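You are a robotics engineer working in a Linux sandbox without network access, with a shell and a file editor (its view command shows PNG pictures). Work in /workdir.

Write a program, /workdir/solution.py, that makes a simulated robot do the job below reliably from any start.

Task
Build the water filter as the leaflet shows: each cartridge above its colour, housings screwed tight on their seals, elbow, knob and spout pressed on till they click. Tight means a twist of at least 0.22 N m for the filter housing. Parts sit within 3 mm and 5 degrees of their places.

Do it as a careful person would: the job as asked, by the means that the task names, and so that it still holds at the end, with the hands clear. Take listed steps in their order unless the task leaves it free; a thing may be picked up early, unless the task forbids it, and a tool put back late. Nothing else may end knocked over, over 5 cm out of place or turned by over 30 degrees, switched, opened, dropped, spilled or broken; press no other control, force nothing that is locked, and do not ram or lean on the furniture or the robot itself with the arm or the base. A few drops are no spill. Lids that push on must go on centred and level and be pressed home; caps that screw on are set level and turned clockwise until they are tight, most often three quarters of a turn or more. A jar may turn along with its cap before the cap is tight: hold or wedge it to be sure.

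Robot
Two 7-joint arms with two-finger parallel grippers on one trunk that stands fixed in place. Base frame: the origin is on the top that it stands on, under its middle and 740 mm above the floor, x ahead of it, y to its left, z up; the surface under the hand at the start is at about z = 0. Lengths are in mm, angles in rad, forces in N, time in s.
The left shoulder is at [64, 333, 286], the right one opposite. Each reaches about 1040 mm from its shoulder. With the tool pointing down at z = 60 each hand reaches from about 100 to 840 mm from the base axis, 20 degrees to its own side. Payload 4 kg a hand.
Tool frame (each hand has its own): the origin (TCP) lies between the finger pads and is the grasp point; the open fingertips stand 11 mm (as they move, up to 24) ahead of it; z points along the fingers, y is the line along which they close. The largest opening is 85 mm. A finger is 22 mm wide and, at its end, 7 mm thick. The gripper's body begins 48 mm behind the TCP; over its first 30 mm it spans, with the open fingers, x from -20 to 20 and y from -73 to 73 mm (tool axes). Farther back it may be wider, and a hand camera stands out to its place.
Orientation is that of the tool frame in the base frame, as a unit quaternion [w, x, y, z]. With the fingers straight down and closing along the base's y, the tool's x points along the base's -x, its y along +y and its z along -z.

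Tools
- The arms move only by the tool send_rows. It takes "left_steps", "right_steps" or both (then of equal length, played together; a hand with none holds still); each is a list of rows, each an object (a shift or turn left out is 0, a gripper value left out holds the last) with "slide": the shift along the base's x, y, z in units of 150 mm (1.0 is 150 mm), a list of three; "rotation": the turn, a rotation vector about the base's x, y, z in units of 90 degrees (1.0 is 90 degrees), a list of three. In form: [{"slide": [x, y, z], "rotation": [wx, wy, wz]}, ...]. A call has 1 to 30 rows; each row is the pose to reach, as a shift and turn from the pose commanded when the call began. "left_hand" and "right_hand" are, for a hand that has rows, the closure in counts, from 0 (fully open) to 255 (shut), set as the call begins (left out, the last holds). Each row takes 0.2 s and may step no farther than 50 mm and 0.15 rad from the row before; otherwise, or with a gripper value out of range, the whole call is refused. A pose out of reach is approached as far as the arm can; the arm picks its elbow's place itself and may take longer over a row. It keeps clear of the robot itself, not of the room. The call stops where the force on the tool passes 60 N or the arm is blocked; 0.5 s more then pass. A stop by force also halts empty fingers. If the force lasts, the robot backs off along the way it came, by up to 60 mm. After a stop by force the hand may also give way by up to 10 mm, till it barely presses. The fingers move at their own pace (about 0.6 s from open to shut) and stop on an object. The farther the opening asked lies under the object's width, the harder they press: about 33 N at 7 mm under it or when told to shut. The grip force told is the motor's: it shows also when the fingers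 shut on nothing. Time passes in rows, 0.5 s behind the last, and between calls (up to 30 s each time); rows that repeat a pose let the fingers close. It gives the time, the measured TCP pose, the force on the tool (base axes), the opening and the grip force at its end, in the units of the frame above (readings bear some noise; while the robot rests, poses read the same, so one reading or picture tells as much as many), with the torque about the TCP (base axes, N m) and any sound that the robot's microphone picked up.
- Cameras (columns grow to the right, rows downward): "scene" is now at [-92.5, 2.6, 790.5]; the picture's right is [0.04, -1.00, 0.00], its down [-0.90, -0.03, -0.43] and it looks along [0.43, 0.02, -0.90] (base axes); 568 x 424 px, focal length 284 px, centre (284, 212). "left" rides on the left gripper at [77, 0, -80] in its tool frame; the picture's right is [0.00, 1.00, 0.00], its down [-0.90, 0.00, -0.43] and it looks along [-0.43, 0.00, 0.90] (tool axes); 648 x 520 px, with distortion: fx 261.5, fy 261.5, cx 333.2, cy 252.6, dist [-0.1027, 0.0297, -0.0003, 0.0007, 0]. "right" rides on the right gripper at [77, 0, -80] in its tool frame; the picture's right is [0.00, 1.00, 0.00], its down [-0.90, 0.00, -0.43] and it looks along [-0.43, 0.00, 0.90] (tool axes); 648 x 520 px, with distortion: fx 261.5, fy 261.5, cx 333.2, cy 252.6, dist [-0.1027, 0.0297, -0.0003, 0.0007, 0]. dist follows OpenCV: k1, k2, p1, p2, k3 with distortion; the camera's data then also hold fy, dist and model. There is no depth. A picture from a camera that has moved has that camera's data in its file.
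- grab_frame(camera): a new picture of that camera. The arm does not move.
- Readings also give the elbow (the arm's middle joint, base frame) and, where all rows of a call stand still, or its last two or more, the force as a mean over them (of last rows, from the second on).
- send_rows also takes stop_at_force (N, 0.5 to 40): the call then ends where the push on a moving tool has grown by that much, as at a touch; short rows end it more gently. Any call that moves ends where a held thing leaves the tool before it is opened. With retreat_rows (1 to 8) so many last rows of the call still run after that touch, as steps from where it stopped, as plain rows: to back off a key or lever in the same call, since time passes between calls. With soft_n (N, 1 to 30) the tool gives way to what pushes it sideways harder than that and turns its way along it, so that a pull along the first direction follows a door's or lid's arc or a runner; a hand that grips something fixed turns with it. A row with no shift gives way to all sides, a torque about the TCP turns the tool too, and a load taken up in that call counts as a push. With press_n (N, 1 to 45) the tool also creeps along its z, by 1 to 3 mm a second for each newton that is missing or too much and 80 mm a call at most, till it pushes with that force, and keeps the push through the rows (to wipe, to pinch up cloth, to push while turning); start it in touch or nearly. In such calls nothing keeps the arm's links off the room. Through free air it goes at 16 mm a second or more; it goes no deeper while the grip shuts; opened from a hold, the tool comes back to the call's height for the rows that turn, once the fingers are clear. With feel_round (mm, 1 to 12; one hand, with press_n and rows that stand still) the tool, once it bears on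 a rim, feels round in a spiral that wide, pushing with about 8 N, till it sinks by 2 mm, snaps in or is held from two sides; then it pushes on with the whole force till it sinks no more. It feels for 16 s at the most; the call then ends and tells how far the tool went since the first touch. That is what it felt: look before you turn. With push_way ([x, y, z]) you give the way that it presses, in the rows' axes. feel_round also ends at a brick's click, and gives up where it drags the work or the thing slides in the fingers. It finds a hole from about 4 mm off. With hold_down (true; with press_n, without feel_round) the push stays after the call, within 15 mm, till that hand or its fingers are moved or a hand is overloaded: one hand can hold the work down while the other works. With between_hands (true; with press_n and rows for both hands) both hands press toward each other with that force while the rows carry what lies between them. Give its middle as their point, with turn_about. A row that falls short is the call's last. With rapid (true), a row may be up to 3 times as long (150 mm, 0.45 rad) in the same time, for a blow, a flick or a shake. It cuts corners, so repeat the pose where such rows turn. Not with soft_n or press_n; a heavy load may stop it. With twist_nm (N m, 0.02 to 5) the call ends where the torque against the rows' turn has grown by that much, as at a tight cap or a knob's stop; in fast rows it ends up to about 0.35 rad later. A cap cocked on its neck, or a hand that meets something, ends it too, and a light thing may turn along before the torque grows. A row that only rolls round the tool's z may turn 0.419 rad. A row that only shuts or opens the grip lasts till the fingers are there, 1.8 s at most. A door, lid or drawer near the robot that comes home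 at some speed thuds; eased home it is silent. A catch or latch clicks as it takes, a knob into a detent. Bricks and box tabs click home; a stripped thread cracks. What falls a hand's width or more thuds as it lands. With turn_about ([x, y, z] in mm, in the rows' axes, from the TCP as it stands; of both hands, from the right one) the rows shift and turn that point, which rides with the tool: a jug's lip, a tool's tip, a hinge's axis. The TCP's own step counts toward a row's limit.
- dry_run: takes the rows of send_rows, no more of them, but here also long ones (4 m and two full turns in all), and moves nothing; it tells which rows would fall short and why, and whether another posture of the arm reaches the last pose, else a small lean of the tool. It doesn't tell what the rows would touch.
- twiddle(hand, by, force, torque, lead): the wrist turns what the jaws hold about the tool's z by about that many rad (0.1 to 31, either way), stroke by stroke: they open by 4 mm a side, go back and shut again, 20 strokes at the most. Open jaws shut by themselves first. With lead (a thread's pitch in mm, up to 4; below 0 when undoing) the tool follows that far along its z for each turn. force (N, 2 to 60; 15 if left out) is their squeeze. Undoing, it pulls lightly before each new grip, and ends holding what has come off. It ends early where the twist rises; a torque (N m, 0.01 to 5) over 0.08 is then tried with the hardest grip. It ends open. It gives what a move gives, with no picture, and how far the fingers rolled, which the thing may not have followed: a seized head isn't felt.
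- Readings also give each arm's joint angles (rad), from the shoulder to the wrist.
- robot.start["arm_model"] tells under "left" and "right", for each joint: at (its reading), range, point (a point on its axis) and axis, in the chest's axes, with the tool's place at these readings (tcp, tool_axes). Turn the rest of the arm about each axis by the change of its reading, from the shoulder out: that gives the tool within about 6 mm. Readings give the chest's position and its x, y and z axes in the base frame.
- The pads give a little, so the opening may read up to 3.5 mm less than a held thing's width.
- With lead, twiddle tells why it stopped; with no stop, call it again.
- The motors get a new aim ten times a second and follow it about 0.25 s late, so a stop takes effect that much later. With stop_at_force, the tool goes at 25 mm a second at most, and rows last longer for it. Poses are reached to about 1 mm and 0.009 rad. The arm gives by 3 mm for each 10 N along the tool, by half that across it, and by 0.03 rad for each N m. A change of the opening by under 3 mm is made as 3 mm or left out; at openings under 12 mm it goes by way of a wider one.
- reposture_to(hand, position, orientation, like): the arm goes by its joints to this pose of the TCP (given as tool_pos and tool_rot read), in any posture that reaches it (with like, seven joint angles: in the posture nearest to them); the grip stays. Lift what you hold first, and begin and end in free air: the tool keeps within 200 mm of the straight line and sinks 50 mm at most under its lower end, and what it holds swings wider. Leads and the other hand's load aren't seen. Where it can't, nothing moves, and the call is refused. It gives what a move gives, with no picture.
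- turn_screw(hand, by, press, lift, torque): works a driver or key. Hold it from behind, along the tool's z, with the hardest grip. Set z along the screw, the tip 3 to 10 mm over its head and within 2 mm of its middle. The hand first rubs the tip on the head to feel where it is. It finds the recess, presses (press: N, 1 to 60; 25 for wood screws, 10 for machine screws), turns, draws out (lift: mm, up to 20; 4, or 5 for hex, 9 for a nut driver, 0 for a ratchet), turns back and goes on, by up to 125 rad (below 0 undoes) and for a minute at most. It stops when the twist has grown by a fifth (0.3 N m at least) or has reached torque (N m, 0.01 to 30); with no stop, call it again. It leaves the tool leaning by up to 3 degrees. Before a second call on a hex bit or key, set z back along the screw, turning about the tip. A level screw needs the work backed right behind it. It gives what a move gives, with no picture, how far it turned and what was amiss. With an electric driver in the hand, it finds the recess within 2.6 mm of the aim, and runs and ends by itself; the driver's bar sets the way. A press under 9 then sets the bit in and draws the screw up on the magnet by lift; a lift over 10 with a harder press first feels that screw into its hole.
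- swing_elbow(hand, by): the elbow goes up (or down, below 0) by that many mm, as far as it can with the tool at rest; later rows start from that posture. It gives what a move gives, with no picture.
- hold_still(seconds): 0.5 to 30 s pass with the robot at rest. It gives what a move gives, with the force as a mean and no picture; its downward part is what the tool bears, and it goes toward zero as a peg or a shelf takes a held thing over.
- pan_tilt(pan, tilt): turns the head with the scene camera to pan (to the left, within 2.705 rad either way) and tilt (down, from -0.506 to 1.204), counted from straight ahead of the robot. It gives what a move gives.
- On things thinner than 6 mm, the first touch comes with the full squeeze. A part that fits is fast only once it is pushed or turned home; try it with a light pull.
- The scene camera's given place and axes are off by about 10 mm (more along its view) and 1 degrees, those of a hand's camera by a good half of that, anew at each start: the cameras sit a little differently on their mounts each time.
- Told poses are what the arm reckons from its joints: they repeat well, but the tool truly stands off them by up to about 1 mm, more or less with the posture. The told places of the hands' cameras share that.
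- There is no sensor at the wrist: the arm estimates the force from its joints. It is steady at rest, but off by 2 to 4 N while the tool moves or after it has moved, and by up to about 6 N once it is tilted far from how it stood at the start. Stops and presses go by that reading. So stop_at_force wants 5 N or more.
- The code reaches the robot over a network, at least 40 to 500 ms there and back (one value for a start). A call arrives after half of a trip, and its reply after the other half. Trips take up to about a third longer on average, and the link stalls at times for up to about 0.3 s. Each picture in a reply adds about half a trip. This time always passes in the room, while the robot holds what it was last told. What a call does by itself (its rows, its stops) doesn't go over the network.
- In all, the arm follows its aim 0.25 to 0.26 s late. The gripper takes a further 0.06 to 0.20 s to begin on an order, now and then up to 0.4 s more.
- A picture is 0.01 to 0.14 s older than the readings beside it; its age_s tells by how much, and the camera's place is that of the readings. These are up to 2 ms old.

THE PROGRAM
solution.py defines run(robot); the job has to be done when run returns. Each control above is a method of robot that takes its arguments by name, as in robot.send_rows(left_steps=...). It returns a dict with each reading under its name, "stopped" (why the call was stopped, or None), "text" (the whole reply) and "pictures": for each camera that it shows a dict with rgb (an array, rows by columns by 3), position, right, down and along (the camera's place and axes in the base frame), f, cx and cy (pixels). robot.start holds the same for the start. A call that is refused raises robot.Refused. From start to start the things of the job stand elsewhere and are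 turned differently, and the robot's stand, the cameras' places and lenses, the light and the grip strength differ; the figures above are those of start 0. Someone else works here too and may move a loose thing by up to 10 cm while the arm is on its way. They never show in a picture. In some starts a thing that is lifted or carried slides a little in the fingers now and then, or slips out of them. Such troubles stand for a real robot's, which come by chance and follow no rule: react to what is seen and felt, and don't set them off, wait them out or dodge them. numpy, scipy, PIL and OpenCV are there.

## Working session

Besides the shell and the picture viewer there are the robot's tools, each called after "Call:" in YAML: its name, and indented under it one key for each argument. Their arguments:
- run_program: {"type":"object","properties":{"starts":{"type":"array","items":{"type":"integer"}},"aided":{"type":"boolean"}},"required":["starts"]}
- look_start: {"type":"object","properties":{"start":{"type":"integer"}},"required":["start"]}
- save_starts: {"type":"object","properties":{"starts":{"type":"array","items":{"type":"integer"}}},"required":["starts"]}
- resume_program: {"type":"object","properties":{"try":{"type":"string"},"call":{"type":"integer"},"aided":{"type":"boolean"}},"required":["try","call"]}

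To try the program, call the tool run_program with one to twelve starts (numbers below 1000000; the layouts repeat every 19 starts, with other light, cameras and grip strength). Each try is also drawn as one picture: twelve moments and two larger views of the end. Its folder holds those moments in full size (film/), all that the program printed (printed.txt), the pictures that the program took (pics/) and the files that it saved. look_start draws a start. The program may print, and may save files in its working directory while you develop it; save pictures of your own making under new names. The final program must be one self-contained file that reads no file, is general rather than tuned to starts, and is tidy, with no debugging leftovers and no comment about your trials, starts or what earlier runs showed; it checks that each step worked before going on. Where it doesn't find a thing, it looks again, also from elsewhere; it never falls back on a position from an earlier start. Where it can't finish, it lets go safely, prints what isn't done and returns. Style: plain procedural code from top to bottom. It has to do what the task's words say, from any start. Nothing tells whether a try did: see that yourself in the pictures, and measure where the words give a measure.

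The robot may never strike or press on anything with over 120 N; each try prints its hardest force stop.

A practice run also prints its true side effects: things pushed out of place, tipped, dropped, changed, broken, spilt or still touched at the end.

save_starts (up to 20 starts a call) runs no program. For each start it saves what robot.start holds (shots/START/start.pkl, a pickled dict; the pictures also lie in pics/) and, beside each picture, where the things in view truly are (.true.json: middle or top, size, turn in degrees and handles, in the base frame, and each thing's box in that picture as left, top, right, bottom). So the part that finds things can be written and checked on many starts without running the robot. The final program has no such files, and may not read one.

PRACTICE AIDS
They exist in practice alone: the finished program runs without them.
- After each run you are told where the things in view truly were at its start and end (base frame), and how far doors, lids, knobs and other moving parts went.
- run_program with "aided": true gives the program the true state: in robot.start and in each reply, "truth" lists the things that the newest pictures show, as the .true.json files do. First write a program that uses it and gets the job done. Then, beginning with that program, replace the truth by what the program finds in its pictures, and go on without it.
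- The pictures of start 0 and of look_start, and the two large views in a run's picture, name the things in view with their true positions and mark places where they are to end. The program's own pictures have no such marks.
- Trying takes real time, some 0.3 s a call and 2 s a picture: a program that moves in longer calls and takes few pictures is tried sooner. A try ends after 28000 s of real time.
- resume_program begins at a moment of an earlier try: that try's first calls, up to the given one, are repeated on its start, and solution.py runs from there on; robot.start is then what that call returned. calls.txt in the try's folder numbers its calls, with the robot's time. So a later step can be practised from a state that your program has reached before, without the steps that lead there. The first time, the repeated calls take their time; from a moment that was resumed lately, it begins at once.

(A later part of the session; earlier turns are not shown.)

```bash
cd /workdir; cat dev/e2.py dev/e3.py dev/e4.py dev/e5.py | cut -c1-330; grep -h -E "^(press|feel|tw|down)" runs/01[45]*/printed.txt runs/018*/printed.txt runs/020*/printed.txt | cut -c1-330 | head -40
```

```text
def exp(robot):
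    boot(robot); truth_world(robot); h='right'; B=S.base.pose
    seals=sorted(get('housing seal'),key=lambda t:-t.pose[1,3])
    go_to_one_of(h,[top((250,80),100,-90)])
    for i,off in enumerate([(0,0),(0,2.),(-2.,0)]):
        c=seals[i].pose[:3,3]+[-22.5,0,0]; n=(B@shift(off[0],NECKS[i]+off[1]))[:3,3]+[-22.5,0,0]
        set_width(h,18); glide(h,top(c,100,-90)); z=16.3+tip_reach(5)
        glide(h,top(c,z,-90)); set_width(h,0); glide(h,top(c,90,-90),10)
        glide(h,top(n,90,-90)); glide(h,top(n,z+34.5,-90),3); print(tr(snap(h),'housing seal'))
        tell(set_width(h,14),h,'open'); glide(h,top(n,110,-90)); print(tr(snap(h),'housing seal'))
        seals[i].pose=B@shift(0,NECKS[i],DECK)
    for i,(name,off) in enumerate([('sediment',(0,0)),('carbon',(0,2)),('mineral',(3,0))]):
        t=get(name)[0]; c=t.pose[:3,3]; n=(B@shift(off[0],NECKS[i]+off[1]))[:3,3]
        set_width(h,55)
        ys=[-90,-45,0,45,90,135,180,-135]
        k=go_to_one_of(h,[top(c,140,y) for y in ys]); y=ys[k]
        glide(h,top(c,75,y)); tell(set_width(h,0),h,'grip'); snap(h)
        glide(h,top(c,220,y)); S.held[h]=t; t.in_hand=inverse(top(c,75,y))@t.pose
        k=go_to_one_of(h,[top(n,160,y) for y in ys]); y=ys[k]; print(tr(snap(h),name))
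        glide(h,top(n,130,y))
        tell(glide(h,top(n,100,y),2,stop_at_force=8),h,'down'); print(tr(snap(h),name))
        tell(send(h,stand_still(10),press_n=20),h,'press'); print(tr(snap(h),name))
        set_width(h,50); glide(h,top(n,180,y)); print(tr(snap(h),name)); S.held[h]=None; t.pose=B@shift(0,NECKS[i],DECK)
def exp(robot):
    boot(robot); truth_world(robot); h='right'
    def look(eye,at,roll=0):
        z=unit(np.array(at,float)-eye); P=frame_along(eye,z)
        return [P@turn('z',r)@turn('y',25.4)@shift(-77,0,80) for r in range(0,360,45)]
    for eye in ((190,-170,200),(260,0,230),(90,-190,180),(200,160,230)):
        k=go_to_one_of(h,look(np.array(eye,float),(50,0,70))); print(k); snap(h)
    for yaw in (0,90,180,-90):
        k=go_to_one_of(h,[top((200,16),130,yaw)])
        if k is None: print('none',yaw); continue
        for z in (130,75):
            rows=[{'slide':[0,0,(z-130)/150]}]+[{'slide':[-d/150,0,(z-130)/150]} for d in range(40,180,10)]
            r=robot.dry_run(right_steps=rows); print(yaw,z,r['text'][:420])
def setup(robot):
    boot(robot); start_truth(0); B=S.base.pose
    for i,t in enumerate(sorted(get('housing seal'),key=lambda t:-t.pose[1,3])): t.pose=B@shift(0,NECKS[i],DECK)
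    for i,n in enumerate(('sediment','carbon','mineral')): get(n)[0].pose=B@shift(0,NECKS[i],DECK)
    return B
def stage(t,goals):
    while True:
        t0=time.time(); m=plan_next_move(t,goals); show(m); print('took',round(time.time()-t0,1),m.last,m.put.target[:3,3],m.put.target[:3,2]); h=m.pick.hand
        do_pick(t,m.pick); tool=do_hover(t,h,m.put)
        if m.last: return h,tool,m
        glide(h,shift(z=18)@tool,10); tell(glide(h,shift(z=-4)@tool,2,stop_at_force=8),h,'down'); print(tru(h,t.name))
        do_release(t,h,m.put.target,m.pick.grip.width+12); refresh([h])
def exp(robot):
    B=setup(robot); call('pan_tilt',pan=0.3,tilt=-0.5); snap('scene'); call('pan_tilt',pan=0,tilt=1.13)
    t=sorted(get('filter housing'),key=lambda t:t.pose[1,3])[0]; goal=B@shift(2,NECKS[0],DECK+5)
    h,tool,m=stage(t,turned_round(goal))
    glide(h,shift(z=22)@tool,10); print(tru(h,t.name))
    tell(glide(h,shift(z=-4)@tool,2,stop_at_force=8),h,'down'); print(tru(h,t.name))
def exp(robot):
    B=setup(robot); h='right'; t=get('spout')[0]
    sorted(get('filter housing'),key=lambda t:t.pose[1,3])[0].pose=B@shift(0,85,39)
    get('knob')[0].pose=B@shift(*STEM,38); get('elbow')[0].pose=B@shift(*INLET,36)@turn('z',180)
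    S.furniture.append(block((0,-270,0),(100,270,400),shift(490,-520)@turn('y',25)))
    P=B@shift(*OUTLET,36)@turn('z',180); t.pose=P
    def test(P,t,w,d):
        set_width(h,0); print(tru(h,t.name)); T=tool_pose(h)
        for a in (4,8,12):
            tell(glide(h,P@turn('z',a*d)@inverse(P)@T),h,'turn'); print(tru(h,t.name))
        glide(h,T); print(tru(h,t.name))
        tell(glide(h,shift(z=4)@T,1),h,'pull'); print(tru(h,t.name)); glide(h,T)
        do_release(t,h,P,w)
    tool=P@shift(z=30)@turn('z',270)@turn('y',180-60)@shift(0,0,6.5-tip_reach(22))
    if tool[:3,0]@tool_pose(h)[:3,0]<0: tool=tool@turn('z',180)
    set_width(h,36); glide(h,back(tool,40)); glide(h,tool,10); test(P,t,36,1)
    t=get('elbow')[0]; p=choose_pick(h,t,t.pose,grip_families('elbow')[0]) or choose_pick(h,t,t.pose,grip_families('elbow')[1])
    set_width(h,p.opening); travel(h,p.joints,back(p.tool,50)); glide(h,p.tool,10); test(t.pose,t,48,1)
down t 209.9 p [477.5, -129.8, 62.4] F [-2.1, 1.4, 4.1] T [-0.02, 0.03, 0.14] w 50.4 32.4 | None |  []
down t 242.8 p [365.0, 96.0, 130.3] F [-2.9, -0.9, 0.9] T [0.1, 0.18, 0.16] w 50.8 32.6 | stopped in row 12 (right hand): the force on the tool changed by as much as was asked; the commanded pose now lies on the row's line, as far along as the tool got |  []
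tw t 252.6 p [366.6, 95.5, 128.6] F [0.9, -0.7, 0.6] T [0.14, 0.29, -0.03] w 64.0 0.0 | None |  []
tw t 262.6 p [364.7, 94.9, 127.4] F [1.5, -0.4, 0.0] T [0.08, 0.29, 0.09] w 74.8 0.1 | None |  []
tw t 288.9 p [365.8, 95.5, 126.6] F [0.6, -0.5, 0.4] T [0.17, 0.13, 0.06] w 74.8 0.0 | None |  []
tw t 315.5 p [366.0, 95.9, 125.7] F [0.1, -0.5, 0.2] T [0.03, 0.07, -0.07] w 74.8 0.1 | None |  []
tw t 339.4 p [366.1, 96.5, 124.4] F [1.4, 0.0, 1.0] T [0.07, 0.35, 0.0] w 74.8 0.1 | the twist at the wrist rose to the torque asked for |  []
down t 428.0 p [341.4, -132.3, 69.7] F [1.9, 1.3, 1.3] T [-0.06, 0.25, 0.01] w 26.4 32.3 | stopped in row 12 (right hand): the force on the tool changed by as much as was asked; the commanded pose now lies on the row's line, as far along as the tool got |  []
press t 431.1 p [341.7, -132.3, 69.6] F [0.8, 0.4, 9.1] T [0.04, 0.21, 0.03] w 26.4 33.0 | None |  []
press t 434.2 p [341.9, -131.8, 69.2] F [-0.7, -0.7, 19.2] T [-0.04, 0.25, 0.06] w 26.4 32.5 | None |  []
press t 437.2 p [341.8, -131.6, 68.1] F [-3.7, -2.1, 29.7] T [0.0, 0.12, 0.1] w 26.4 33.1 | None |  [('heard', 'snap')]
down t 494.1 p [233.3, 151.8, 51.9] F [-1.0, -1.1, 6.6] T [-0.16, 0.32, 0.32] w 35.2 33.0 | None |  []
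down t 527.8 p [356.5, 152.1, 82.4] F [0.4, -0.8, 1.4] T [0.11, 0.2, 0.11] w 35.2 32.8 | stopped in row 12 (right hand): the force on the tool changed by as much as was asked; the commanded pose now lies on the row's line, as far along as the tool got |  []
press t 530.8 p [356.5, 152.3, 82.2] F [-1.4, -3.7, 9.3] T [0.04, 0.17, 0.08] w 35.2 32.5 | None |  []
press t 533.8 p [356.2, 151.8, 81.0] F [-5.0, -9.5, 20.8] T [0.04, 0.1, 0.06] w 35.2 33.1 | None |  [('heard', 'snap')]
press t 536.9 p [356.4, 153.9, 76.5] F [-5.4, -8.4, 27.0] T [-0.09, 0.12, -0.01] w 35.2 32.9 | None |  []
press t 661.2 p [388.1, -152.7, 92.9] F [-0.5, -1.1, 11.5] T [0.23, 0.02, 0.16] w 22.0 26.5 | None |  []
press t 664.3 p [388.5, -153.7, 91.5] F [-0.4, -4.6, 19.1] T [0.36, 0.04, 0.15] w 22.0 26.0 | None |  [('heard', 'snap')]
```

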